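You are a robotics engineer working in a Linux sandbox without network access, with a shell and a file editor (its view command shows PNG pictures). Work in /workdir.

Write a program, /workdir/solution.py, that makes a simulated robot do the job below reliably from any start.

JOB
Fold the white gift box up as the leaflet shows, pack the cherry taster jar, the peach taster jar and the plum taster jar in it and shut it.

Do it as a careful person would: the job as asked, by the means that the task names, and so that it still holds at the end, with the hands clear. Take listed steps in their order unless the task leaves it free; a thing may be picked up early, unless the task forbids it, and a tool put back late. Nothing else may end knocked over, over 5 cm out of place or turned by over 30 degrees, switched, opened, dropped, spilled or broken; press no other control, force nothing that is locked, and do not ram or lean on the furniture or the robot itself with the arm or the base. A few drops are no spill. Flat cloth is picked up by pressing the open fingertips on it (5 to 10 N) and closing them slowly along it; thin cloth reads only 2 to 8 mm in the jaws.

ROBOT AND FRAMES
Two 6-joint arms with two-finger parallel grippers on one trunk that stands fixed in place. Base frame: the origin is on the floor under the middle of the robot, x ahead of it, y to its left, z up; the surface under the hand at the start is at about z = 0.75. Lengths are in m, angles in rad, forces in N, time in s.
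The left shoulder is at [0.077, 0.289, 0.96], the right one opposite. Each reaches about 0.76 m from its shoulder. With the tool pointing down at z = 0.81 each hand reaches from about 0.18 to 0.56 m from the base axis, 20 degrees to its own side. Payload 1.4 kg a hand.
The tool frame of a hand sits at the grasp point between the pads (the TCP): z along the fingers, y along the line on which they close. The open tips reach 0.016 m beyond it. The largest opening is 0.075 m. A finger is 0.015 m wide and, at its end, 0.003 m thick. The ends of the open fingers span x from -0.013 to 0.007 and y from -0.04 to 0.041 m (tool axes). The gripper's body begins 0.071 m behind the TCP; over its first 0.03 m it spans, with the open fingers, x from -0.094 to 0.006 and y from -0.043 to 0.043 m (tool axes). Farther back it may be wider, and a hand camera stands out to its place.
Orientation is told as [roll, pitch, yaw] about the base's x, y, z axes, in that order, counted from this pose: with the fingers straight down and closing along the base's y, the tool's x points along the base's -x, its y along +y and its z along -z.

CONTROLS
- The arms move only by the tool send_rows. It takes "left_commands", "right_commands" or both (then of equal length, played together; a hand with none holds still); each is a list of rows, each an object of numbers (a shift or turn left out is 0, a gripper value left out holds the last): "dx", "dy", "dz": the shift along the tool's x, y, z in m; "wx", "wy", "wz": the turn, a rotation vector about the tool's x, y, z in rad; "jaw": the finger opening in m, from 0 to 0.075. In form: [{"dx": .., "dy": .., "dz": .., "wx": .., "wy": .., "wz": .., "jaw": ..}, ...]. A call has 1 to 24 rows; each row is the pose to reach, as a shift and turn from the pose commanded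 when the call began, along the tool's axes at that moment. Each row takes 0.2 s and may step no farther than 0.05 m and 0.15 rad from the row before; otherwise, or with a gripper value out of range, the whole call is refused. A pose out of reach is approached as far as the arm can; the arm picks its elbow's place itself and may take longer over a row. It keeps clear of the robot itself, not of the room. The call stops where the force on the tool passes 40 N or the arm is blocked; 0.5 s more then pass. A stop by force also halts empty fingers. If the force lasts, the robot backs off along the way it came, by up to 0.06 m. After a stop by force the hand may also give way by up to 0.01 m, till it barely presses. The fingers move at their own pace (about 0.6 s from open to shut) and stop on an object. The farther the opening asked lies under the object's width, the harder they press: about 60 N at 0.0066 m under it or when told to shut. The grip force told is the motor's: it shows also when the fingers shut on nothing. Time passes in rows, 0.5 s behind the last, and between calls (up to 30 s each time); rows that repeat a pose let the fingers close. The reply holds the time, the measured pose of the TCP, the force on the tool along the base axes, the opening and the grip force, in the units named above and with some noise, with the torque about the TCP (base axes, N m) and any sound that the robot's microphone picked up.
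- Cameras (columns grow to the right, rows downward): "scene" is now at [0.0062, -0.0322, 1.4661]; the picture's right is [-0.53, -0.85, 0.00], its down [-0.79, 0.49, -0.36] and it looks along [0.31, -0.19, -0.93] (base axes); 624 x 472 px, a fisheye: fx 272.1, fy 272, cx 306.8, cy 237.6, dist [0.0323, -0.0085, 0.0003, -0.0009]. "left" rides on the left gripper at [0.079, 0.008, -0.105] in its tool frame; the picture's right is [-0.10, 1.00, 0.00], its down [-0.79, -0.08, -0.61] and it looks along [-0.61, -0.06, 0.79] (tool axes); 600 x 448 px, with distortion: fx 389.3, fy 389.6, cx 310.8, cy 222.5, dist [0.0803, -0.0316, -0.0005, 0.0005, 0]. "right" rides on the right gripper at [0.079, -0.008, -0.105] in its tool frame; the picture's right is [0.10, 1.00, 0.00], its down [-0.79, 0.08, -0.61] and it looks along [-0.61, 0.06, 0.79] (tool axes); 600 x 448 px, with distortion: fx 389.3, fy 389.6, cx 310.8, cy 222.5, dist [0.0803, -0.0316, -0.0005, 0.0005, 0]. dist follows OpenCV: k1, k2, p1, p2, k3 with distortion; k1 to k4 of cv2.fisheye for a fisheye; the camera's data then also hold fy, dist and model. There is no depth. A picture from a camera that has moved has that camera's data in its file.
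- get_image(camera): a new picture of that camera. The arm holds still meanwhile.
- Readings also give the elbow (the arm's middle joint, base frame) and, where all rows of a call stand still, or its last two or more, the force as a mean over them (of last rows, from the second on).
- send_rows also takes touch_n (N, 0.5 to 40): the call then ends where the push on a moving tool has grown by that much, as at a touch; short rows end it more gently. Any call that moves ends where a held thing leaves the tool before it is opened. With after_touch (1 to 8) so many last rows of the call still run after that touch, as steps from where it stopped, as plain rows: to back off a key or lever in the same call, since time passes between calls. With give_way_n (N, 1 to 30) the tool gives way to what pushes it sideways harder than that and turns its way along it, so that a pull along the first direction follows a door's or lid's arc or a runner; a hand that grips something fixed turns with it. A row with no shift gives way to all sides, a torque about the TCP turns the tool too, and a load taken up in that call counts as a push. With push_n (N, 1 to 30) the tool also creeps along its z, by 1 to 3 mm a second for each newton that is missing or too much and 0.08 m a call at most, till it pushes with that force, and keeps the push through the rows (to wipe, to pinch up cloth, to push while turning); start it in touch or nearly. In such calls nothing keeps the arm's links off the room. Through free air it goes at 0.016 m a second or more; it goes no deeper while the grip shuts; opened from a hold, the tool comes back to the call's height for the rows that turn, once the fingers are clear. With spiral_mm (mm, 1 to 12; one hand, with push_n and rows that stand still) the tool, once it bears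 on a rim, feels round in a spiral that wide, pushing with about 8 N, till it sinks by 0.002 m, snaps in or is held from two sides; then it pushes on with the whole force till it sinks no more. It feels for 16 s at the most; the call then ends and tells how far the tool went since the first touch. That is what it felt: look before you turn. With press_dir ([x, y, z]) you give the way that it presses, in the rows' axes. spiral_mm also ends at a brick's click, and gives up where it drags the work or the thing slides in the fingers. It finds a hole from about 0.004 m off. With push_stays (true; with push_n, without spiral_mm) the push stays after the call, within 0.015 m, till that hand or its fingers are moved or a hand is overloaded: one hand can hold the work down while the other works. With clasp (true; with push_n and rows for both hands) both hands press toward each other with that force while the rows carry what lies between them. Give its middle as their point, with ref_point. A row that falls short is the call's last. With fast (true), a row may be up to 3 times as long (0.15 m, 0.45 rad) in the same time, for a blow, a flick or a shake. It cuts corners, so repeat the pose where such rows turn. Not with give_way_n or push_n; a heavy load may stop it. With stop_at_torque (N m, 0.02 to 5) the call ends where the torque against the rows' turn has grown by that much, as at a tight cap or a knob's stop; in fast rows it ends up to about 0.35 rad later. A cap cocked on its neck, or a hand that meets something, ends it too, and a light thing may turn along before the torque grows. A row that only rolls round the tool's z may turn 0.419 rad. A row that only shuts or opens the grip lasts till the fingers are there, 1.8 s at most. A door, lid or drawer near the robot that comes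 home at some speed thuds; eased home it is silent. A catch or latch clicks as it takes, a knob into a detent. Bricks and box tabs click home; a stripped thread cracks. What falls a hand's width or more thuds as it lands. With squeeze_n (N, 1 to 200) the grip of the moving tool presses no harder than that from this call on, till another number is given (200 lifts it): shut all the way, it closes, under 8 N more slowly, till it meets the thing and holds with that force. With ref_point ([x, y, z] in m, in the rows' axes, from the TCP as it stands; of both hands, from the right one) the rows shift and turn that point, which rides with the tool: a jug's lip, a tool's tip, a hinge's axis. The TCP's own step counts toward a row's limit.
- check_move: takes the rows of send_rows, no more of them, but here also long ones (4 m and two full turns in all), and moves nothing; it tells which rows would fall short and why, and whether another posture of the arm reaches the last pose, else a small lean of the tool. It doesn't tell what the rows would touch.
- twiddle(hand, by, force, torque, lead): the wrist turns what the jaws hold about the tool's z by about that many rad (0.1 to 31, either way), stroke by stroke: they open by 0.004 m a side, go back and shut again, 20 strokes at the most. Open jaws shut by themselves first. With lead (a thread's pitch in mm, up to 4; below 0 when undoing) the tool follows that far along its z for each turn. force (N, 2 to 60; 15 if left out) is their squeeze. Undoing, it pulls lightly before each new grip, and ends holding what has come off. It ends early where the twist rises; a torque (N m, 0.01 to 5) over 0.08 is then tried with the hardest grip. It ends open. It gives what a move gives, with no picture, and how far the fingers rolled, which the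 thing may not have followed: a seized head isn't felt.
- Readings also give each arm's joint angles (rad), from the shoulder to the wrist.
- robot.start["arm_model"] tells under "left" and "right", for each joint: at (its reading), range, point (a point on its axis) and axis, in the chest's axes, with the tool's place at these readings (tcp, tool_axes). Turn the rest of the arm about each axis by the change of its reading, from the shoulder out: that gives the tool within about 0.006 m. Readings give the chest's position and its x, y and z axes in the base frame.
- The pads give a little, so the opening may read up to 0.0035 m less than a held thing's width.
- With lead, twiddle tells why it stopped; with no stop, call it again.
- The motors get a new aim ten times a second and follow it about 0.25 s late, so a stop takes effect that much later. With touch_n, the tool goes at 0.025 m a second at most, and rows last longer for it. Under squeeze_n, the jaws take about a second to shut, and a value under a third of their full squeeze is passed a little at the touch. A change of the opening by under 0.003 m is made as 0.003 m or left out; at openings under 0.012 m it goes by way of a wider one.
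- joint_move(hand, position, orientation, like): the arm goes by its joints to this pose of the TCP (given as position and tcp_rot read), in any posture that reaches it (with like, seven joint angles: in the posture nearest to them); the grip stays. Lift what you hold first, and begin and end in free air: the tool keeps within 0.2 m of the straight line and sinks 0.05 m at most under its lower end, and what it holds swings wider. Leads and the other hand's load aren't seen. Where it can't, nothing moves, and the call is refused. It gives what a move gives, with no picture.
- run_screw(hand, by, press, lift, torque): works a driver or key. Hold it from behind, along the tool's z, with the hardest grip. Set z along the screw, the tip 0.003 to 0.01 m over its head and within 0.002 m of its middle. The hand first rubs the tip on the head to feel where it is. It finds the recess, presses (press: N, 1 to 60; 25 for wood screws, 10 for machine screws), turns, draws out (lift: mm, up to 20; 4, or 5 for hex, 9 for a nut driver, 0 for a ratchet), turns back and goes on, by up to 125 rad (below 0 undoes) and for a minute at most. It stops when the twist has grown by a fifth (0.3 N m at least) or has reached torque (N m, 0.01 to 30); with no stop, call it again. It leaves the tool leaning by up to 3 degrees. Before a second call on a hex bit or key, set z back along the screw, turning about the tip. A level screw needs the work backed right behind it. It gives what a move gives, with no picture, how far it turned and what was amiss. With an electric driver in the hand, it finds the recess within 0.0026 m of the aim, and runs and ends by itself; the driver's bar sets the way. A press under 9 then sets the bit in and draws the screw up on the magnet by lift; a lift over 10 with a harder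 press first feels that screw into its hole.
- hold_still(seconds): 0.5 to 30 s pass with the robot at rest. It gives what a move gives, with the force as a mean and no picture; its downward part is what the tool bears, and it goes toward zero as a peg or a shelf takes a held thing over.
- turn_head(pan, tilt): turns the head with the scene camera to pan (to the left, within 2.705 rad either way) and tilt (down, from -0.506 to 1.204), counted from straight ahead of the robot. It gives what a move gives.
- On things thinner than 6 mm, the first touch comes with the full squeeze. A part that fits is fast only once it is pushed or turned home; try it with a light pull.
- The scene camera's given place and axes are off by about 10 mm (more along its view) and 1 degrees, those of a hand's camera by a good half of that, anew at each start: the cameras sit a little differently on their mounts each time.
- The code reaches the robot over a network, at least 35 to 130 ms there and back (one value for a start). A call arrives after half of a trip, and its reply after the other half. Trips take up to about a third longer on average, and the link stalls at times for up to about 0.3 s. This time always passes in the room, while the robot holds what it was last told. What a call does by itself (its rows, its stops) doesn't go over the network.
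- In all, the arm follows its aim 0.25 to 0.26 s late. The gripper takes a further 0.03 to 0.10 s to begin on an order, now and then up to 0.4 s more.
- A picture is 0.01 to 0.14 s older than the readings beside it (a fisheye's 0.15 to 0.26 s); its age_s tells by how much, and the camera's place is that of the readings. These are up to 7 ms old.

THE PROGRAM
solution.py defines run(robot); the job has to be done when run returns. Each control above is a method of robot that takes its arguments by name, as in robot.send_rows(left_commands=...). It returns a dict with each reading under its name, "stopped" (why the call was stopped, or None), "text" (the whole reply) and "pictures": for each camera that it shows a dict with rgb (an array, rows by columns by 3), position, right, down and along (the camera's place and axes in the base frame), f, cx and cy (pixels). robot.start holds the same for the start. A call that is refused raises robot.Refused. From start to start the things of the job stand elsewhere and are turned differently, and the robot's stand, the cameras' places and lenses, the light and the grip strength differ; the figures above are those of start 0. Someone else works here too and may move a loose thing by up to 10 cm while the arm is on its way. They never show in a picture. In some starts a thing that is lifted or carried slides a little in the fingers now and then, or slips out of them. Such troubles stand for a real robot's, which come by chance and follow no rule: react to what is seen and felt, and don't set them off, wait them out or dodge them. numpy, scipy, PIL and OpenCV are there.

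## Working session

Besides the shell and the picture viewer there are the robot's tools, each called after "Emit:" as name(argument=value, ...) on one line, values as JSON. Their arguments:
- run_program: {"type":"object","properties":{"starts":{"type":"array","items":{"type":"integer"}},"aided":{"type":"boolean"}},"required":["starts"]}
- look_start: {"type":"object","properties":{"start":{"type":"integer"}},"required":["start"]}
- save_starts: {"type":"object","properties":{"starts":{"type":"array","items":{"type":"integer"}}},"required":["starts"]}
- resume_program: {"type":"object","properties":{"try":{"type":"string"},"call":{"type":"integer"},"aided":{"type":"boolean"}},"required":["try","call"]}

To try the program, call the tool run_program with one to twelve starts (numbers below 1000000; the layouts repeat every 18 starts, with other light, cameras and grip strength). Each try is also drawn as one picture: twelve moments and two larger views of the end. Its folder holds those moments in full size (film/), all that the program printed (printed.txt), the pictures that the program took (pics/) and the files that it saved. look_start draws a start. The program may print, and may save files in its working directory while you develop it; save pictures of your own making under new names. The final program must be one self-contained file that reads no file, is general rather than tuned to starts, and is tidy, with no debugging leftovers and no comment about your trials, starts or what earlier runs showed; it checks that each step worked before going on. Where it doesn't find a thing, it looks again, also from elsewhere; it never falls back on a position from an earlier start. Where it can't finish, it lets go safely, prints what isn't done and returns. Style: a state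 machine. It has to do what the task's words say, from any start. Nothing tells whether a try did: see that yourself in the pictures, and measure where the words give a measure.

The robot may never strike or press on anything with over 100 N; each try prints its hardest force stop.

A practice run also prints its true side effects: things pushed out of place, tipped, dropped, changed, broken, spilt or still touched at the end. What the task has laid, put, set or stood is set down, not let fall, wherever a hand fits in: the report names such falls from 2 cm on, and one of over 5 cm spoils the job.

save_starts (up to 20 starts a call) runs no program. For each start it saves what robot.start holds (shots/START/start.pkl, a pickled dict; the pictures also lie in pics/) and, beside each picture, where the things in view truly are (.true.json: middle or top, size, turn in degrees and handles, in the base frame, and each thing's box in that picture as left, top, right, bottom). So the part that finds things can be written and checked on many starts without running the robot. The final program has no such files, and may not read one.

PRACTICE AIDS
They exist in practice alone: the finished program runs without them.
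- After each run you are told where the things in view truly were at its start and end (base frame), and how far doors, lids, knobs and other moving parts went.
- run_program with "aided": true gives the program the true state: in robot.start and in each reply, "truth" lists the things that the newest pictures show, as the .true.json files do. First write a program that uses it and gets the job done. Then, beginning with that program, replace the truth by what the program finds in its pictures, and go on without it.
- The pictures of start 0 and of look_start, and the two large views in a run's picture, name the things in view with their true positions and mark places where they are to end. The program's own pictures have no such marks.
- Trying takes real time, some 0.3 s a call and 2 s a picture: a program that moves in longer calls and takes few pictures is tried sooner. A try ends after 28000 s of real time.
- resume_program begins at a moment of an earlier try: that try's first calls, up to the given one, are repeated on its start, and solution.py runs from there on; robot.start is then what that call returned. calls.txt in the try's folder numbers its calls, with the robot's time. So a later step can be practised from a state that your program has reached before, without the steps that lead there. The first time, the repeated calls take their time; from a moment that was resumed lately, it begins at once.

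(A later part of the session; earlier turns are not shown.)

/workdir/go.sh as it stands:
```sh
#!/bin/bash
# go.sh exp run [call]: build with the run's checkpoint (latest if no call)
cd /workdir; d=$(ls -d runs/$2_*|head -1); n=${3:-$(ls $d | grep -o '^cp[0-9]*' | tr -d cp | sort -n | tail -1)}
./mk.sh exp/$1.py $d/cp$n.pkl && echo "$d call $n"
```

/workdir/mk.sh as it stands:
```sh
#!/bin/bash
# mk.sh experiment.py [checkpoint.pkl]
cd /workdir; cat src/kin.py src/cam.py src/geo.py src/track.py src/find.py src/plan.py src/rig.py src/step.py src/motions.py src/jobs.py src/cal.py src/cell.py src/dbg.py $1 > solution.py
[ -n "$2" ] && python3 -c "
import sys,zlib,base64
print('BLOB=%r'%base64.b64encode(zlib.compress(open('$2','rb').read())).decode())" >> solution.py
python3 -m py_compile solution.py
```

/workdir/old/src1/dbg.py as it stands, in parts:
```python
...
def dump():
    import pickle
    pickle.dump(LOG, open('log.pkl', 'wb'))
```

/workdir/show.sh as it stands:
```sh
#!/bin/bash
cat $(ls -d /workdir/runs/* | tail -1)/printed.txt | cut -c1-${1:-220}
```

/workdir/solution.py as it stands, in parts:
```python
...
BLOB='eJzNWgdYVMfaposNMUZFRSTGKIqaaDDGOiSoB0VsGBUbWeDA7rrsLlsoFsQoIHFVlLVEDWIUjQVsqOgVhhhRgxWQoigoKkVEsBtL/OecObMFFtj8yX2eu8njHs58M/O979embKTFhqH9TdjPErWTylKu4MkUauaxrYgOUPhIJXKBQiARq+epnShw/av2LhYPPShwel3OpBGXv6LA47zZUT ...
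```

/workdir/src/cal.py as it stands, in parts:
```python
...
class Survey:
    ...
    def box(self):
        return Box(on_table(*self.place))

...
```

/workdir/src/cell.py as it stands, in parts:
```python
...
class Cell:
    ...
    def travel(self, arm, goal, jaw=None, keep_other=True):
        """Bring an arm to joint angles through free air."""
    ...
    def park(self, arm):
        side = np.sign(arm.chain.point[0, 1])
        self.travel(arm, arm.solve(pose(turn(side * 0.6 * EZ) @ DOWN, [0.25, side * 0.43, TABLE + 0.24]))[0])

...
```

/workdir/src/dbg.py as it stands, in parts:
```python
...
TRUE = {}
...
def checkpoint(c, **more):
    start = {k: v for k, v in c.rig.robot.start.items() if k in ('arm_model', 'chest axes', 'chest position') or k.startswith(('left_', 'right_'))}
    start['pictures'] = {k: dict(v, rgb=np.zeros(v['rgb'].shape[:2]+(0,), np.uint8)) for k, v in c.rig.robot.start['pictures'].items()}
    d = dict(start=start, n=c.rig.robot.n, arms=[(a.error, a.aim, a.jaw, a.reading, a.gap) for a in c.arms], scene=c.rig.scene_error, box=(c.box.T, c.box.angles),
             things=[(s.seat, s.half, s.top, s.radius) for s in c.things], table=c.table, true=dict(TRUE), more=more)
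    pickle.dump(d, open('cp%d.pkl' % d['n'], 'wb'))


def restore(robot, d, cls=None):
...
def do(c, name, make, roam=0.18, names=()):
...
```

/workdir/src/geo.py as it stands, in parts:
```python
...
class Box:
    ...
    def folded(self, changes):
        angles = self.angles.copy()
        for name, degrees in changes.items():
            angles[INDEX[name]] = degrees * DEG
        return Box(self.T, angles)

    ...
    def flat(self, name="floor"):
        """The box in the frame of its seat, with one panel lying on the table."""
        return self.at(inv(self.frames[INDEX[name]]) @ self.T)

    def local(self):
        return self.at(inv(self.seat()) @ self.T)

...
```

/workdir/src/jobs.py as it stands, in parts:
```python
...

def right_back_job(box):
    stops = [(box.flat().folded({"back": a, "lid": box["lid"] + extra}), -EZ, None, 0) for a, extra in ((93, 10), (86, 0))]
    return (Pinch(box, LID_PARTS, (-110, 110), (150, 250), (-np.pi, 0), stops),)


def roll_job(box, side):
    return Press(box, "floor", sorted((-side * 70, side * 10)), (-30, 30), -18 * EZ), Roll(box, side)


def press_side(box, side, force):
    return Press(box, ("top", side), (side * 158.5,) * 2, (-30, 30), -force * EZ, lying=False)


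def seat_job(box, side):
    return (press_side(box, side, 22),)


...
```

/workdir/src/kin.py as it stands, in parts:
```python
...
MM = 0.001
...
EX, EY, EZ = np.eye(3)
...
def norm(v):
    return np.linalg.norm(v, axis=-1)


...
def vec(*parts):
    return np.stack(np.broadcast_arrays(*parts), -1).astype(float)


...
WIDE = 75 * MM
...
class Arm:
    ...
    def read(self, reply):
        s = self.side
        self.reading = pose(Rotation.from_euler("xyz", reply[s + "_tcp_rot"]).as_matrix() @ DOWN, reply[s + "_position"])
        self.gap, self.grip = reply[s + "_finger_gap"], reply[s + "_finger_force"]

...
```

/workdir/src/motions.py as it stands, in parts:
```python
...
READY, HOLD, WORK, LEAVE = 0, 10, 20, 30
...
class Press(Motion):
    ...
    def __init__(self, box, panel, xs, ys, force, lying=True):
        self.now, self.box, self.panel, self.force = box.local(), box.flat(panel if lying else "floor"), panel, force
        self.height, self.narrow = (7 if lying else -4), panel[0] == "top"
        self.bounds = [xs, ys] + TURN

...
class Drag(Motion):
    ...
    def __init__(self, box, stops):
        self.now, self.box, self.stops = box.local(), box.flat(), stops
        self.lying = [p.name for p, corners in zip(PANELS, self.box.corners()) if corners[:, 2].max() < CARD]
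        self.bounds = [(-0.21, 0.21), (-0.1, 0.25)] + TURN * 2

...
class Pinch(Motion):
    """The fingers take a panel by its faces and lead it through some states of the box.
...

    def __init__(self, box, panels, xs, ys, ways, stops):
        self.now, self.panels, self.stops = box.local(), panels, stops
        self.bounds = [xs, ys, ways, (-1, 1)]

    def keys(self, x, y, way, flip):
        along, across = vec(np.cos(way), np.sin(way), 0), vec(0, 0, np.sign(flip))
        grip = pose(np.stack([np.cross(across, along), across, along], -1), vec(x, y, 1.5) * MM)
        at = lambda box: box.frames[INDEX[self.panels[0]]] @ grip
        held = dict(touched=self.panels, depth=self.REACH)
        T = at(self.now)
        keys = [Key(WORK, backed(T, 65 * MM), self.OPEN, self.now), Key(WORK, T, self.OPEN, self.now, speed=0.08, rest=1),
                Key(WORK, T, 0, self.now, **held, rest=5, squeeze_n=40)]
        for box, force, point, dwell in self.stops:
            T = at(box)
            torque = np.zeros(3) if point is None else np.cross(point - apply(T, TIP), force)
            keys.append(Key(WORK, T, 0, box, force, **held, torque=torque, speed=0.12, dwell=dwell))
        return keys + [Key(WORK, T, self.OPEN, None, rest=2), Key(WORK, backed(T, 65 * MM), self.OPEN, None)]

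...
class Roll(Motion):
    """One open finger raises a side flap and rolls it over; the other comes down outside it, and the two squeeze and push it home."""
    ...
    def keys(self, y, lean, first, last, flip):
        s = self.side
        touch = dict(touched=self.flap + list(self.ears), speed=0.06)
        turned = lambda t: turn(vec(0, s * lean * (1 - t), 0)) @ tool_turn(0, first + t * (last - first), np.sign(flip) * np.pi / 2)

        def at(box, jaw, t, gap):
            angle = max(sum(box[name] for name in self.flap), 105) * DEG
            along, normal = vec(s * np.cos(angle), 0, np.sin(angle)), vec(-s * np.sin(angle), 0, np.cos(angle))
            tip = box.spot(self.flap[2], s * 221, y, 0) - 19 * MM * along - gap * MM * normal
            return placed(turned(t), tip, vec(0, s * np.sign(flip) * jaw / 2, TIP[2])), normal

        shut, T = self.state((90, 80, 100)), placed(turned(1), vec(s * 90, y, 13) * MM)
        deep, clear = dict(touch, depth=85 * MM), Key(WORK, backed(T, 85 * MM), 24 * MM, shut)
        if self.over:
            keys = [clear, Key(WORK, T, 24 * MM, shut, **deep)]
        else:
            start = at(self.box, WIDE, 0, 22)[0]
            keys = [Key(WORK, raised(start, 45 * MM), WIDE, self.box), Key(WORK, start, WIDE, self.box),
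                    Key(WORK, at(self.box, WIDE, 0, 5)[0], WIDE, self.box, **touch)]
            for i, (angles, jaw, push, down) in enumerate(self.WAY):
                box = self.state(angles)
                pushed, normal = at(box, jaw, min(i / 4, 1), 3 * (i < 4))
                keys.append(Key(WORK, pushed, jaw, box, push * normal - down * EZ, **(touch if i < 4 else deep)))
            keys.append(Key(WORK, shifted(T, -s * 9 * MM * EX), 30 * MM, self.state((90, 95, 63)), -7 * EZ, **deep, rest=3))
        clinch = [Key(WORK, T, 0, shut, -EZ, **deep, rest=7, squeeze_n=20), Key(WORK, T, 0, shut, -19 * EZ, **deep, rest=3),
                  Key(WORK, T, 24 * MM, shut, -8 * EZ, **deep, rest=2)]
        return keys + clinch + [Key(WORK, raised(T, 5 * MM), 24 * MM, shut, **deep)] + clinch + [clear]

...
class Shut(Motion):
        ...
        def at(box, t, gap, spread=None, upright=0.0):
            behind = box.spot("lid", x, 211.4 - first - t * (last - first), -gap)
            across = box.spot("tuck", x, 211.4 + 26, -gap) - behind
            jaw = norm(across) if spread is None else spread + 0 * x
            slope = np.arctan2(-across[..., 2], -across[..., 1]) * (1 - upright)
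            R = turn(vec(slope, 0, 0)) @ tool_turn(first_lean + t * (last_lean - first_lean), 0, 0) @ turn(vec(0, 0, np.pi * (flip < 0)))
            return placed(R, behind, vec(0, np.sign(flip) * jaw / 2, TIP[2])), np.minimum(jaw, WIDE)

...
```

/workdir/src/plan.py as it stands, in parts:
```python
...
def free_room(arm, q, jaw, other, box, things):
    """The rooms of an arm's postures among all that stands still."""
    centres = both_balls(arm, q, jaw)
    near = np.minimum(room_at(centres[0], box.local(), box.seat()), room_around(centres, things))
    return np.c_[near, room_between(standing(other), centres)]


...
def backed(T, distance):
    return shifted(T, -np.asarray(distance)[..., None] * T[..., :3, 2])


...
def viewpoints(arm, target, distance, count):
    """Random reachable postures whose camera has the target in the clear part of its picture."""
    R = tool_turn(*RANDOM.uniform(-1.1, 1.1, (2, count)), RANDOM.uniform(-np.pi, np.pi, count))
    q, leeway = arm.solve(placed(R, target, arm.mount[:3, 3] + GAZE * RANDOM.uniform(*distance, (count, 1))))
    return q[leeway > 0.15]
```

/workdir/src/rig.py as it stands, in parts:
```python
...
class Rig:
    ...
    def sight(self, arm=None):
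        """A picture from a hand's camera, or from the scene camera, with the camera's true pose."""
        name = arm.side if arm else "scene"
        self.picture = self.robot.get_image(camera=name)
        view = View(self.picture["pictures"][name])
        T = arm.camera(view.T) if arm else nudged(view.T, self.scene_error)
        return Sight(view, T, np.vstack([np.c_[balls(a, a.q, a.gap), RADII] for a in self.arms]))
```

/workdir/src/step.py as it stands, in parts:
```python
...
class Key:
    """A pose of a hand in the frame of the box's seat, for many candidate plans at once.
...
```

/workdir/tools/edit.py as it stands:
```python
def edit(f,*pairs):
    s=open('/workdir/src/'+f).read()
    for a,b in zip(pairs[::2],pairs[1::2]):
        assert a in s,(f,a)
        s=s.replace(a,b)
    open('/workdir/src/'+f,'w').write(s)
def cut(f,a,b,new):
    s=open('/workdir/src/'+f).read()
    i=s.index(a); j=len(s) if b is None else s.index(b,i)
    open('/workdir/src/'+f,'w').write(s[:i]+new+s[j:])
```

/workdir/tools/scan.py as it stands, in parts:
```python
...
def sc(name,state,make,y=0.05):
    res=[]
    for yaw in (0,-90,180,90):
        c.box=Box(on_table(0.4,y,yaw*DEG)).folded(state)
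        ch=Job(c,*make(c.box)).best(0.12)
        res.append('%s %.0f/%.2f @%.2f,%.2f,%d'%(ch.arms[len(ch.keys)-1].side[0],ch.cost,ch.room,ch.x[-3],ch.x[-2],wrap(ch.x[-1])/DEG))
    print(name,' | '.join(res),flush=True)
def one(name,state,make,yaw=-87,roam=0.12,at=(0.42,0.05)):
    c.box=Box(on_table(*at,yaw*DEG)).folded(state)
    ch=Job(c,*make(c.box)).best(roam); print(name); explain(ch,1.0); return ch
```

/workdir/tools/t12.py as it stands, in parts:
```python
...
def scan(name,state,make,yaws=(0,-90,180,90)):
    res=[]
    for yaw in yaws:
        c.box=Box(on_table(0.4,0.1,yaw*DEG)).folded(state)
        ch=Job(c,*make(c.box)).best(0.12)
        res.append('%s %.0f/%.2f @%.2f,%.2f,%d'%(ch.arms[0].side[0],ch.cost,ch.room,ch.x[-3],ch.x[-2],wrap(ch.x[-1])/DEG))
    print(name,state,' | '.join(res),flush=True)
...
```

```bash
cd /workdir && ./show.sh 200 | head -120; cat tools/scan.py tools/common.py tools/fake.py; nproc; ls runs | tail -8
```

```text
roll 1 6s
  l cost 196.7 room -0.87 flaws 3.6 seat 0.0; 1.12 lag -0.9; 1.8 box(h1) 0.8 b59; 1.9 box(h1) 0.1 b59; 1.10 box(h1) -0.4 b59; 1.11 box(h1) -0.0 b59; 1.12 box(h1) -0.0 b59; 1.13 box(h1) -0.0 b59; 1.14 
  x -53 -1.71 0.39 0.01 0.01 -25 -0.09 0.35 0.27 0.64 0.38 0.08 -0.76
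  l cost 45.6 room 0.15 flaws 3.6 seat 8.5; 1.12 lag 0.2; 1.10 box(h1) 0.7 b39; 1.11 box(h1) 0.7 b39; 1.12 box(h1) 0.7 b39; 1.13 box(h1) 0.7 b39; 1.14 box(h1) 0.7 b39; 1.15 box(h1) 0.7 b39; 1.16 box(h
  x -58 2.52 0.30 0.00 -0.35 -25 -0.19 0.55 0.27 0.15 0.38 -0.02 -0.36
  l cost 0.0 room 1.72 flaws 0.0 seat 0.0
  x -55 -89 1.57 0.40 0.38 0.08 -0.76
948 key 1 l -54,-53,25 F 0,0,-1 g26 | F=87 B=85 lfe=87 lbe=84 lO=21 rfe=89 rbe=92 (390 79 y-43 t0) 
951 key 2 l -55,-53,23 F 0,0,1 g2 | F=87 B=85 lfe=87 lbe=84 lO=21 rfe=89 rbe=92 (390 79 y-43 t0) 
953 key 7 l 32,-138,22 F 0,0,-1 g2 | F=86 B=80 lfe=87 lbe=84 lO=21 rfe=89 rbe=92 (390 -11 y-20 t0) 
955 key 8 l 32,-139,21 F 0,0,1 g26 | F=86 B=80 lfe=87 lbe=84 lO=21 rfe=89 rbe=92 (390 -11 y-20 t0) 
956 key 9 l 32,-141,82 F 0,0,3 g26 | F=86 B=80 lfe=87 lbe=84 lO=21 rfe=89 (390 -11 y-20 t0) 
look 373: F=86 B=80 rfe=89 rbe=93 rO=22 lfe=88 lbe=84 lW=2 lO=21 box(0.383 -0.013 0.750 y-20 t0) share 0.89 off [-0.3  0.1  0.2  0.2  1.3  0.2]
roll 1 6s
  l cost 8.7 room 0.73 flaws 3.7 seat 0.0; 1.12 lag 0.7
  x -61 11 0.30 0.01 -0.39 -25 -0.19 0.58 0.21 0.45 0.38 -0.01 -0.36
972 key 1 l -65,10,9 F 0,0,-1 g0 | F=86 B=80 lfe=87 lbe=84 lO=21 rfe=89 rbe=92 (390 -11 y-20 t0) 
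974 key 2 l -70,10,1 F 2,0,-15 g0 | F=86 B=80 lfe=87 lbe=84 lO=21 rfe=89 rbe=92 (390 -11 y-20 t0) 
979 key 1 r 277,-25,47 F 1,1,-2 g75 | F=86 B=80 lfe=87 lbe=84 lO=21 (390 -11 y-20 t0) 
986 key 9 r 80,-29,30 F 0,1,-4 g29 | F=86 B=81 lfe=87 lbe=84 lO=21 rfe=90 rbe=94 rO=90 rT=79 rI=71 (390 -11 y-20 t0) 
987 key 10 r 80,-29,7 F -1,0,-5 g29 | F=86 B=81 lfe=87 lbe=84 lO=21 rfe=90 rbe=92 rO=90 rT=76 rI=84 (390 -11 y-20 t0) 
990 key 11 r 90,-30,7 F 0,0,1 g8 | F=86 B=81 lfe=87 lbe=84 lO=21 rfe=90 rbe=90 rO=90 rT=69 rI=111 (390 -12 y-20 t0) 
992 key 12 r 89,-31,4 F -1,1,-16 g8 | F=86 B=81 lfe=87 lbe=84 lO=21 rfe=90 rbe=90 rO=90 rT=69 rI=111 (390 -12 y-20 t0) 
994 key 13 r 91,-31,3 F -1,0,-4 g24 | F=86 B=81 lfe=87 lbe=84 lO=21 rfe=89 rbe=89 rO=90 rT=68 rI=107 (390 -12 y-20 t0) 
995 key 14 r 85,-32,10 F 1,1,1 g24 | F=86 B=81 lfe=87 lbe=84 lO=21 rfe=89 rbe=89 rO=89 rT=66 rI=101 (390 -12 y-20 t0) 
998 key 15 r 89,-30,9 F 0,0,0 g9 | F=86 B=81 lfe=87 lbe=84 lO=21 rfe=90 rbe=90 rO=90 rT=69 rI=111 (390 -12 y-20 t0) 
1000 key 16 r 89,-32,6 F -1,1,-17 g9 | F=86 B=81 lfe=87 lbe=84 lO=21 rfe=90 rbe=90 rO=90 rT=69 rI=111 (390 -12 y-20 t0) 
1002 key 17 r 92,-32,2 F -1,0,-4 g24 | F=86 B=81 lfe=87 lbe=84 lO=21 rfe=90 rbe=89 rO=90 rT=69 rI=108 (390 -12 y-20 t0) 
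1004 key 18 r 87,-43,93 F 0,0,1 g24 | F=85 B=81 lfe=87 lbe=84 lO=21 rfe=89 rbe=89 rO=51 rT=42 rI=65 (390 -12 y-20 t0) 
1006 key 4 l -72,12,38 F -1,0,2 g0 | F=85 B=81 lfe=87 lbe=84 lO=21 rfe=89 rO=51 rT=42 rI=65 (390 -12 y-20 t0) 
look 395: F=85 B=81 rfe=89 rbe=88 rO=51 rT=43 rI=65 lfe=88 lbe=84 lW=1 lO=21 box(0.381 -0.013 0.750 y-21 t0) share 0.82 off [ 0.1  0.  -0.1 -1.3  2.  -0. ]
seat 1 1s
  r cost 63.1 room -0.38 flaws 16.6 seat 0.0; 0.2 lag -0.4; 0.1 box(h0) 0.4 b0; 0.2 box(h0) 0.1 b0; 0.3 box(h0) 0.1 b0
  x 158 -30 -0.15 0.21 1.75 0.38 -0.01 -0.36
  r cost 15.7 room 0.62 flaws 11.5 seat 0.1; 0.2 box(h0) 0.6 b22; 0.3 box(h0) 0.6 b22
  x 158 -26 -0.65 -0.00 -3.15 0.37 -0.01 -1.10
  l cost 0.0 room 1.94 flaws 0.0 seat 0.0
  x -36 -87 1.57 0.42 0.38 -0.01 -0.36
1023 key 1 l -36,-55,23 F 0,0,0 g26 | F=85 B=81 lfe=87 lbe=84 lO=21 rfe=89 rbe=89 rI=65 (390 -12 y-20 t0) 
1026 key 2 l -36,-55,22 F 0,0,0 g2 | F=85 B=81 lfe=87 lbe=84 lO=21 rfe=89 rbe=89 rI=65 (389 -12 y-20 t0) 
1028 key 8 l -70,-15,22 F 0,0,-1 g2 | F=86 B=81 lfe=87 lbe=84 lO=21 rfe=89 rbe=89 rI=65 (383 -8 y-62 t0) 
1030 key 9 l -71,-14,22 F 0,0,1 g26 | F=86 B=81 lfe=87 lbe=84 lO=21 rfe=89 rbe=89 rI=65 (383 -8 y-62 t0) 
1031 key 10 l -74,-18,81 F 0,0,2 g26 | F=86 B=81 lfe=87 lbe=84 lO=21 rfe=89 rI=65 (383 -8 y-62 t0) 
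look 407: F=87 B=81 rfe=89 rbe=89 rO=52 rT=42 rI=65 lfe=87 lbe=85 lO=21 box(0.373 -0.008 0.750 y-62 t0) share 0.88 off [-0.   0.2  0.4 -2.5  2.8  0.5]
seat 1 1s
  r cost 15.2 room 0.62 flaws 11.2 seat 0.0; 0.2 box(h0) 0.6 b0; 0.3 box(h0) 0.6 b0
  x 158 -27 -0.64 -0.00 3.14 0.37 -0.01 -1.08
1046 key 1 r 139,-27,59 F -1,0,-1 g0 | F=86 B=81 rfe=89 rbe=89 rO=51 rT=42 rI=65 (383 -8 y-62 t0) 
1048 key 2 r 155,-45,9 F 0,0,-5 g0 | F=86 B=81 lfe=87 rfe=89 rbe=89 rO=51 rT=42 rI=65 (383 -8 y-62 t0) 
1050 key 4 r 156,-29,81 F 0,0,1 g0 | F=86 B=81 rfe=89 rbe=89 rO=51 rT=42 rI=65 (383 -8 y-62 t0) 
look 417: F=87 B=81 rfe=89 rbe=89 rO=50 rT=43 rI=66 lfe=87 lbe=85 lO=21 box(0.373 -0.010 0.750 y-62 t0) share 0.90 off [ 0.1 -0.2  0.3 -2.1  0.8 -0.2]
roll -1 5s
  r cost 815.7 room -1.48 flaws 3.4 seat 0.0; 0.2 lag 0.7; 1.18 obst -1.0 b58; 0.1 box(h0) -0.3 b50; 0.2 box(h0) -0.4 b50; 1.0 box(h0) -0.4 b50; 1.1 box(h0) -0.4 b50; 1.2 box(h0) -0.4 b50; 1.2 box(h1)
  x 35 -20 -0.15 0.32 1.65 12 0.33 -0.14 0.60 0.65 0.37 -0.01 -1.09
  r cost 409.7 room -0.28 flaws 1.8 seat 1.3; 0.2 lag 0.5; 0.2 obst -0.2 b58; 1.1 obst 0.3 b59; 0.1 box(h0) 0.5 b52; 0.2 box(h0) 0.4 b52; 1.0 box(h0) 0.4 b52; 1.1 box(h0) 0.4 b52; 1.2 box(h0) 0.4 b52;
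  x 35 -16 -0.34 0.14 3.18 -15 -0.20 0.48 0.28 0.35 0.36 0.10 -2.85
  r cost 0.2 room 1.21 flaws 0.0 seat 0.0
  x 24 -90 1.84 -0.76 0.37 -0.01 -1.09
1079 key 1 r 22,-52,28 F 0,0,-2 g26 | F=86 B=81 lfe=87 lbe=84 rfe=89 rbe=89 rO=51 rT=42 rI=65 (383 -8 y-62 t0) 
1082 key 2 r 22,-53,27 F 0,0,-1 g2 | F=87 B=80 lfe=87 lbe=84 rfe=89 rbe=89 rO=51 rT=42 rI=65 (382 -9 y-63 t0) 
1086 key 10 r -159,26,26 F 0,0,-1 g2 | F=87 B=79 lfe=87 lbe=84 lO=21 rfe=89 rbe=89 rO=51 rT=42 rI=65 (365 100 y-163 t0) 
1087 key 11 r -158,25,23 F 0,0,2 g26 | F=86 B=79 lfe=87 lbe=84 lO=21 rfe=89 rbe=89 rO=51 rT=42 rI=65 (365 100 y-163 t0) 
1089 key 12 r -167,9,82 F 0,-1,3 g26 | F=86 B=79 lfe=87 rfe=89 rbe=89 rO=51 rT=42 rI=65 (365 100 y-163 t0) 
look 428: F=86 B=79 TK=2 rfe=89 rbe=89 rO=51 rT=42 rI=65 lfe=87 lbe=85 lO=21 box(0.358 0.096 0.751 y-164 t0) share 0.85 off [-0.3  0.3 -0.1  0.7 -0.4  1.4]
roll -1 5s
  r cost 452.5 room -0.35 flaws 1.3 seat 0.0; 0.2 lag 0.5; 0.2 obst -0.1 b58; 1.1 obst 0.3 b59; 0.1 box(h0) 0.5 b43; 0.2 box(h0) 0.5 b52; 1.0 box(h0) 0.5 b52; 1.1 box(h0) 0.5 b52; 1.2 box(h0) 0.5 b52;
  x 35 -19 -0.34 0.13 3.15 -11 -0.20 0.55 0.30 0.06 0.36 0.10 -2.86
  r cost 411.7 room -0.94 flaws 2.1 seat 0.3; 0.2 lag 0.4; 0.0 obst -0.9 b58; 1.1 obst -0.4 b59; 0.1 box(h0) 0.5 b52; 0.2 box(h0) 0.5 b52; 1.0 box(h0) 0.5 b52; 1.0 arms 0.7; 1.1 box(h0) 0.5 b52; 1.1 a
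  x 34 16 -0.33 0.04 -3.16 -11 -0.20 0.33 0.50 0.98 0.33 0.15 -3.37
  l cost 0.0 room 1.71 flaws 0.0 seat 0.0
  x 25 -83 1.57 -0.42 0.36 0.10 -2.86
1116 key 1 l 24,-53,20 F 0,0,-1 g26 | F=86 B=79 lfe=87 lbe=84 lO=21 rfe=89 rbe=89 rO=51 rT=42 rI=65 (365 100 y-163 t0) 
1119 key 2 l 25,-53,19 F 0,0,0 g2 | F=86 B=79 lfe=87 lbe=84 lO=21 rfe=89 rbe=89 rO=51 rT=42 rI=65 (366 100 y-163 t0) 
1121 key 8 l 5,-112,19 F 0,0,-2 g2 | F=86 B=79 lfe=87 lbe=84 lO=21 rfe=89 rbe=89 rO=51 rT=42 rI=65 (342 148 y168 t1) 
1122 key 9 l 6,-113,18 F 0,0,0 g26 | F=86 B=79 lfe=87 lbe=84 lO=21 rfe=89 rbe=89 rO=51 rT=42 rI=65 (342 148 y168 t0) 
1124 key 10 l 5,-118,80 F 0,0,3 g26 | F=86 B=79 lfe=87 lbe=84 rfe=89 rbe=89 rO=51 rT=42 rI=65 (342 148 y168 t0) 
look 440: F=86 B=79 rfe=89 rbe=89 rO=51 rT=42 rI=65 lfe=87 lbe=84 lW=2 lO=20 box(0.333 0.146 0.750 y168 t0) share 0.78 off [-0.   0.1  0.6 -1.4  1.5  0.3]
roll -1 8s
  r cost 389.2 room -1.05 flaws 3.2 seat 0.0; 0.2 lag 0.5; 0.0 obst -1.0 b58; 1.1 obst -0.3 b59; 0.1 box(h0) 0.6 b51; 0.2 box(h0) 0.5 b51; 1.0 box(h0) 0.5 b51; 1.0 arms 0.8; 1.1 box(h0) 0.5 b51; 1.1 a
  x 34 18 -0.33 0.05 -3.19 -18 -0.20 0.26 0.46 0.77 0.33 0.15 2.93
  r cost 385.0 room -0.99 flaws 3.0 seat 0.0; 0.2 lag 0.4; 0.0 obst -1.0 b58; 1.0 lee 0.8; 1.1 obst -0.3 b59; 0.1 box(h0) 0.6 b51; 0.2 box(h0) 0.6 b51; 1.0 box(h0) 0.6 b51; 1.0 arms 0.7; 1.1 box(h0) 0
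  x 35 16 -0.32 0.02 -3.18 -18 -0.20 0.30 0.48 0.31 0.33 0.14 2.88
Traceback (most recent call last):
  File "solution.py", line 1888, in run
    do(c,'roll %d'%side,lambda b:roll_job(b,side))
    ~~^^^^^^^^^^^^^^^^^^^^^^^^^^^^^^^^^^^^^^^^^^^^
  File "solution.py", line 1878, in do
    raise Trouble('no plan')
<run_path>.Trouble: no plan
exec(open('/workdir/tools/common.py').read())
c=cell_from('runs/038_start2/cp151.pkl'); c.things=c.things[1:]+[Slab(0.46,-0.22,-68*DEG,0.12,0.26,0.004)]
S={'front':88,'back':88}
for s in (1,-1): S.update({(n,s):90 for n in ('front ear','back ear','outer','top','inner')})
def sc(name,state,make,y=0.05):
    res=[]
    for yaw in (0,-90,180,90):
        c.box=Box(on_table(0.4,y,yaw*DEG)).folded(state)
        ch=Job(c,*make(c.box)).best(0.12)
        res.append('%s %.0f/%.2f @%.2f,%.2f,%d'%(ch.arms[len(ch.keys)-1].side[0],ch.cost,ch.room,ch.x[-3],ch.x[-2],wrap(ch.x[-1])/DEG))
    print(name,' | '.join(res),flush=True)
def one(name,state,make,yaw=-87,roam=0.12,at=(0.42,0.05)):
    c.box=Box(on_table(*at,yaw*DEG)).folded(state)
    ch=Job(c,*make(c.box)).best(roam); print(name); explain(ch,1.0); return ch
import sys,pickle,json,glob,os
for _f in ('kin','cam','geo','track','find','plan','rig','step','motions','jobs','cal','cell','dbg'): exec(open(f'/workdir/src/{_f}.py').read())
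np.set_printoptions(precision=3,suppress=True,linewidth=200)
def start(s): return pickle.load(open(f'/workdir/shots/{s}/start.pkl','rb'))
from PIL import Image
def loadpic(f):
    d=json.load(open(f.replace('.png','.json'))); d['rgb']=np.array(Image.open(f).convert('RGB')); return View(d)
def save(img,f='view/a.png'): Image.fromarray(img).save('/workdir/'+f)
def tile(ims,cols=3,scale=1):
    h=max(i.shape[0] for i in ims); w=max(i.shape[1] for i in ims); cols=min(cols,len(ims))
    M=np.zeros((h*((len(ims)+cols-1)//cols),w*cols,3),np.uint8)
    for i,im in enumerate(ims): M[h*(i//cols):h*(i//cols)+im.shape[0],w*(i%cols):w*(i%cols)+im.shape[1]]=im
    return M if scale==1 else cv2.resize(M,None,fx=scale,fy=scale,interpolation=cv2.INTER_AREA if scale<1 else cv2.INTER_CUBIC)
def overlay(v,box,T,im=None,col=(0,255,0),text=''):
    im=v.rgb.copy() if im is None else im
    k,X=visible_edges(box,v,T)[:2]
    if len(k):
        for p in v.project(X,T): cv2.circle(im,(int(round(p[0]*4)),int(round(p[1]*4))),4,col,-1,cv2.LINE_AA,2)
    cv2.putText(im,text,(3,14),0,0.5,(255,255,0),1)
    return im
exec(open('/workdir/tools/fake.py').read())
def cell_from(f,cls=None):
    d=pickle.load(open(f,'rb')); fk=Fake(0)
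    for k,v in zip(('left','right'),d['arms']): fk.T[k]=v[3]; fk.gap[k]=v[4]
    return restore(fk,d,cls)
# kinematic stand-in for the robot: follows rows exactly, no pictures
class Refused(Exception): pass
class Fake:
    Refused=Refused
    def __init__(self,s):
        self.start=start(s); self.T={k:Arm(self.start,k).reading for k in ('left','right')}; self.gap={'left':0.075,'right':0.075}; self.clock=0; self.calls=0
    def reply(self):
        r=dict(stopped=None,text='',clock=self.clock); self.calls+=1
        for k,T in self.T.items():
            r.update({k+'_tcp_rot':Rotation.from_matrix(T[:3,:3]@DOWN).as_euler('xyz'),k+'_position':T[:3,3],k+'_finger_gap':self.gap[k],k+'_finger_force':0})
        return r
    def send_rows(self,left_commands=None,right_commands=None,**o):
        for k,rows in (('left',left_commands),('right',right_commands)):
            if rows:
                assert len(rows)<=24; prev=np.eye(4)
                for w in rows:
                    D=pose(turn([w['wx'],w['wy'],w['wz']]),[w['dx'],w['dy'],w['dz']]); d=difference(D,prev); prev=D
                    assert norm(d[:3])<=0.15 and norm(d[3:])<=0.05,d
                    self.gap[k]=w.get('jaw',self.gap[k])
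                self.T[k]=self.T[k]@D; self.clock+=0.2*len(rows)+0.5
        return self.reply()
    def turn_head(self,**k): return self.reply()
    def hold_still(self,seconds): self.clock+=seconds; return self.reply()
2
046_start2
047_start2
048_start2
049_start2
050_start2
051_start2
052_start2
053_start2
```

```bash
cd /workdir && ls runs/053_start2 | head -40; ls runs/053_start2/film runs/053_start2/pics | head -40; ls runs/048_start2; cat tools/edit.py
```

```text
calls.txt
cp395.pkl
cp417.pkl
film
film.png
look373.pkl
look395.pkl
look407.pkl
look417.pkl
look428.pkl
look440.pkl
pics
printed.txt
solution.py
runs/053_start2/film:
00_876s.png
01_922s.png
02_926s.png
03_960s.png
04_1013s.png
05_1013s.png
06_1013s.png
07_1040s.png
08_1057s.png
09_1094s.png
10_1133s.png
11_1133s.png

runs/053_start2/pics:
420_scene.json
420_scene.png
430_left.json
430_left.png
431_scene.json
431_scene.png
452_right.json
452_right.png
453_left.json
453_left.png
454_scene.json
454_scene.png
464_right.json
464_right.png
465_left.json
465_left.png
466_scene.json
466_scene.png
474_left.json
474_left.png
475_right.json
475_right.png
476_scene.json
476_scene.png
486_right.json
calls.txt
cp362.pkl
cp375.pkl
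film
film.png
look350.pkl
look362.pkl
pics
printed.txt
solution.py
def edit(f,*pairs):
    s=open('/workdir/src/'+f).read()
    for a,b in zip(pairs[::2],pairs[1::2]):
        assert a in s,(f,a)
        s=s.replace(a,b)
    open('/workdir/src/'+f,'w').write(s)
def cut(f,a,b,new):
    s=open('/workdir/src/'+f).read()
    i=s.index(a); j=len(s) if b is None else s.index(b,i)
    open('/workdir/src/'+f,'w').write(s[:i]+new+s[j:])
```

View /workdir/runs/053_start2/film.png

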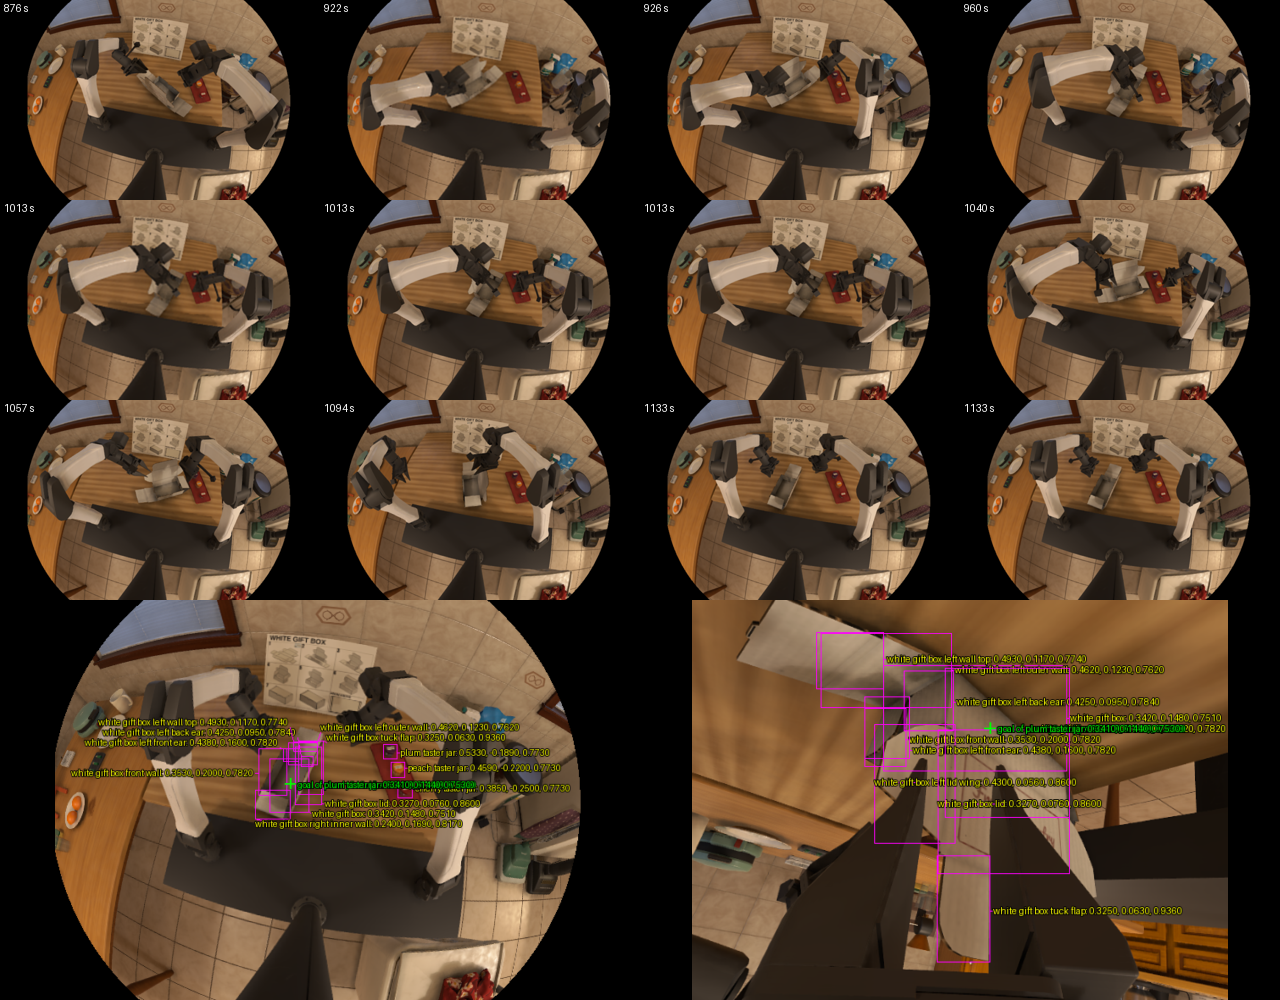

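```bash
cd /workdir && cat > /tmp/ed.py <<'EOF'
exec(open('/workdir/tools/edit.py').read())
edit('motions.py',
'''    def __init__(self, box, panels, xs, ys, ways, stops):
        self.now, self.panels, self.stops = box.local(), panels, stops''',
'''    def __init__(self, box, panels, xs, ys, ways, stops, holds=False):
        self.now, self.panels, self.stops, self.holds = box.local(), panels, stops, holds''',
'''        T = at(self.now)
        keys = [Key(WORK, backed(T, 65 * MM), self.OPEN, self.now), Key(WORK, T, self.OPEN, self.now, speed=0.08, rest=1),
                Key(WORK, T, 0, self.now, **held, rest=5, squeeze_n=40)]''',
'''        T, stage = at(self.now), HOLD if self.holds else WORK
        keys = [Key(stage, backed(T, 65 * MM), self.OPEN, self.now), Key(stage, T, self.OPEN, self.now, speed=0.08, rest=1),
                Key(stage, T, 0, self.now, **held, rest=5, squeeze_n=40)]''',
'''            keys.append(Key(WORK, T, 0, box, force, **held, torque=torque, speed=0.12, dwell=dwell))
        return keys + [Key(WORK, T, self.OPEN, None, rest=2), Key(WORK, backed(T, 65 * MM), self.OPEN, None)]''',
'''            keys.append(Key(stage, T, 0, box, force, **held, torque=torque, speed=0.12, dwell=dwell))
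        keys += [Key(LEAVE, T, 0, None, **held, speed=0.12)] * self.holds
        return keys + [Key(LEAVE, T, self.OPEN, None, rest=2), Key(LEAVE, backed(T, 65 * MM), self.OPEN, None)]''',
'-19 * EZ, **deep, rest=3','-16 * EZ, **deep, rest=3')
cut('jobs.py','def right_back_job','def press_side','''def roll_job(box, side):
    upright = box.flat().folded({"back": 90, "lid": -6})
    stops = [(upright, -down * EZ, None, 0) for down in (1, 15)]
    return Pinch(box, ("lid",), sorted((-side * 70, side * 10)), (135, 205), (-np.pi, 0), stops, holds=True), Roll(upright, side)


''')
EOF
python3 /tmp/ed.py; cat > /tmp/s1.py <<'EOF'
exec(open('/workdir/tools/scan.py').read())
import time
E={'front':87,'back':80,('outer',1):21,('outer',-1):21}
for s in (1,-1): E.update({(n,s):88 for n in ('front ear','back ear')})
side=int(sys.argv[1])
t=time.time()
sc('roll %d'%side,E,lambda b:roll_job(b,side)); print(time.time()-t)
one('roll',E,lambda b:roll_job(b,side),yaw=-90+side*30,at=(0.38,0.06))
EOF
export OMP_NUM_THREADS=1; python3 /tmp/s1.py 1 & python3 /tmp/s1.py -1; wait
```

```text
roll -1 r 3005/-0.43 @0.42,0.06,53 | l 2970/-0.36 @0.36,-0.04,-100 | l 3313/-0.35 @0.38,-0.04,-89 | r 3376/-0.43 @0.40,0.02,75
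roll 1 r 2967/-0.35 @0.37,0.04,-85 | r 2970/-0.35 @0.37,0.06,-84 | l 3167/-0.52 @0.42,0.07,105 | l 3081/-0.35 @0.38,0.02,103
29.300167560577393
roll
  r cost 2974.1 room -0.36 flaws 2.4 seat 1.2; 0.4 lag 0.9; 1.12 obst 0.8 b58; 0.1 box(h0) 0.8 b51; 0.2 box(h0) -0.4 b29; 0.3 box(h0) -0.4 b29; 0.4 box(h0) -0.4 b29; 1.0 box(h0) -0.4 b29; 1.1 box(h0) -0.4 b29; 1.2 box(h0) -0.4 b29; 1.3 box(h0) -0.4 b29; 1.4 box(h0) -0.4 b29; 1.5 box(h0) -0.4 b29; 1.6 
  x 65 188 -2.90 0.38 -16 0.23 0.32 0.42 0.01 0.36 -0.04 -1.79
36.10203814506531
roll
  l cost 3178.2 room -1.72 flaws 2.2 seat 0.2; 0.4 lag 0.7; 1.12 lag 0.7; 1.2 obst 0.2 b22; 0.1 box(h0) 0.7 b51; 0.2 box(h0) -0.4 b29; 0.3 box(h0) -0.4 b29; 0.4 box(h0) -0.4 b29; 1.0 box(h0) -0.4 b29; 1.1 box(h0) -0.4 b29; 1.2 box(h0) -0.4 b29; 1.3 box(h0) -0.4 b29; 1.4 box(h0) -0.4 b29; 1.4 box(h1) -
  x -65 189 -0.23 -0.13 -9.14 0.30 -0.11 0.48 0.47 0.38 0.01 -1.54
```

```bash
cd /workdir && sed -i 's/return Pinch(box, ("lid",), sorted((-side \* 70, side \* 10)), (135, 205)/return Pinch(box, LID_PARTS, sorted((-side * 80, side * 10)), (135, 250)/' src/jobs.py && export OMP_NUM_THREADS=1; python3 /tmp/s1.py 1 & python3 /tmp/s1.py -1; wait
```

```text
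roll 1 r 8/0.76 @0.39,0.01,-91 | r 8/0.76 @0.39,0.01,-91 | r 9/0.76 @0.39,0.05,-96 | l 160/-0.13 @0.38,0.05,73
roll -1 r 5/0.86 @0.44,0.06,46 | l 8/0.77 @0.33,0.16,-121 | l 8/0.77 @0.38,0.17,-143 | r 161/-0.13 @0.40,0.04,102
23.950817823410034
roll
  l cost 8.3 room 0.76 flaws 1.8 seat 0.2; 1.10 box(h1) 0.8 b21; 1.11 box(h1) 0.8 b43; 1.12 box(h1) 0.8 b43; 1.13 box(h1) 0.8 b21; 1.15 box(h1) 0.8 b43; 1.16 box(h1) 0.8 b43; 1.17 box(h1) 0.8 b21
  x -64 228 -0.86 -0.63 -14 -0.01 0.44 0.44 0.48 0.39 0.01 -1.57
25.500077962875366
roll
  r cost 7.5 room 0.77 flaws 1.4 seat 0.9; 1.10 box(h1) 0.8 b43; 1.11 box(h1) 0.8 b43; 1.12 box(h1) 0.8 b43; 1.13 box(h1) 0.8 b43; 1.15 box(h1) 0.8 b43; 1.16 box(h1) 0.8 b43; 1.17 box(h1) 0.8 b43
  x 56 230 -1.91 0.82 -9.29 0.03 0.49 0.49 0.43 0.33 0.16 -2.13
```

```bash
cd /workdir && sed -i 's/sorted((-side \* 80, side \* 10)), (135, 250)/sorted((-side * 80, side * 10)), (135, 197)/' src/jobs.py && export OMP_NUM_THREADS=1; python3 /tmp/s1.py 1 & python3 /tmp/s1.py -1; wait
```

```text
roll 1 r 9/0.76 @0.39,0.04,-94 | r 8/0.76 @0.39,0.04,-94 | r 9/0.76 @0.39,0.05,-96 | l 186/-0.26 @0.41,0.01,104
roll -1 l 10/0.76 @0.38,-0.00,-90 | l 10/0.66 @0.39,0.00,-87 | l 10/0.65 @0.39,0.00,-87 | r 160/-0.13 @0.38,0.05,77
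24.552977800369263
roll
  l cost 8.3 room 0.76 flaws 1.7 seat 0.1; 1.10 box(h1) 0.8 b21; 1.11 box(h1) 0.8 b43; 1.12 box(h1) 0.8 b43; 1.13 box(h1) 0.8 b21; 1.15 box(h1) 0.8 b43; 1.16 box(h1) 0.8 b43; 1.17 box(h1) 0.8 b21
  x -71 176 -1.03 0.36 -13 -0.00 0.44 0.45 0.60 0.39 0.05 -1.68
26.709118604660034
roll
  r cost 9.8 room 0.76 flaws 1.7 seat 1.0; 0.4 lag 0.9; 1.12 obst 1.0 b58; 1.10 box(h1) 0.8 b43; 1.11 box(h1) 0.8 b43; 1.12 box(h1) 0.8 b43; 1.13 box(h1) 0.8 b43; 1.15 box(h1) 0.8 b43; 1.16 box(h1) 0.8 b43; 1.17 box(h1) 0.8 b43
  x 70 197 -2.44 0.66 -12 0.03 0.42 0.46 0.53 0.39 -0.03 -1.54
```

```bash
cd /workdir && cat > exp/e30.py <<'EOF'
def run(robot):
    global VERBOSE
    c=restore(robot,BLOB)
    for side in (1,-1):
        VERBOSE=1
        for _ in range(2):
            do(c,'roll %d'%side,lambda b:roll_job(b,side))
            if c.box['outer',side]>80: break
        else: return
        if c.box['top',side]<83: do(c,'seat %d'%side,lambda b:seat_job(b,side))
    VERBOSE=0
    R=c.arms[1]; c.park(c.arms[0])
    t=TRUE['peach taster jar']['centre']
    for i in range(3):
        q=viewpoints(R,vec(*t),(0.22,0.3),2000); q=q[free_room(R,q,WIDE,c.arms[0],c.box,c.things).min(1)>4]
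        c.travel(R,q[norm(q-R.q).argsort()[20*i]],WIDE); s=c.rig.sight(R)
        pickle.dump((s.view.__dict__,s.T,s.hidden>0),open('jars%d.pkl'%i,'wb'))
    checkpoint(c,**c.more)
EOF
./go.sh e30 048 362
```

```text
runs/048_start2 call 362
```

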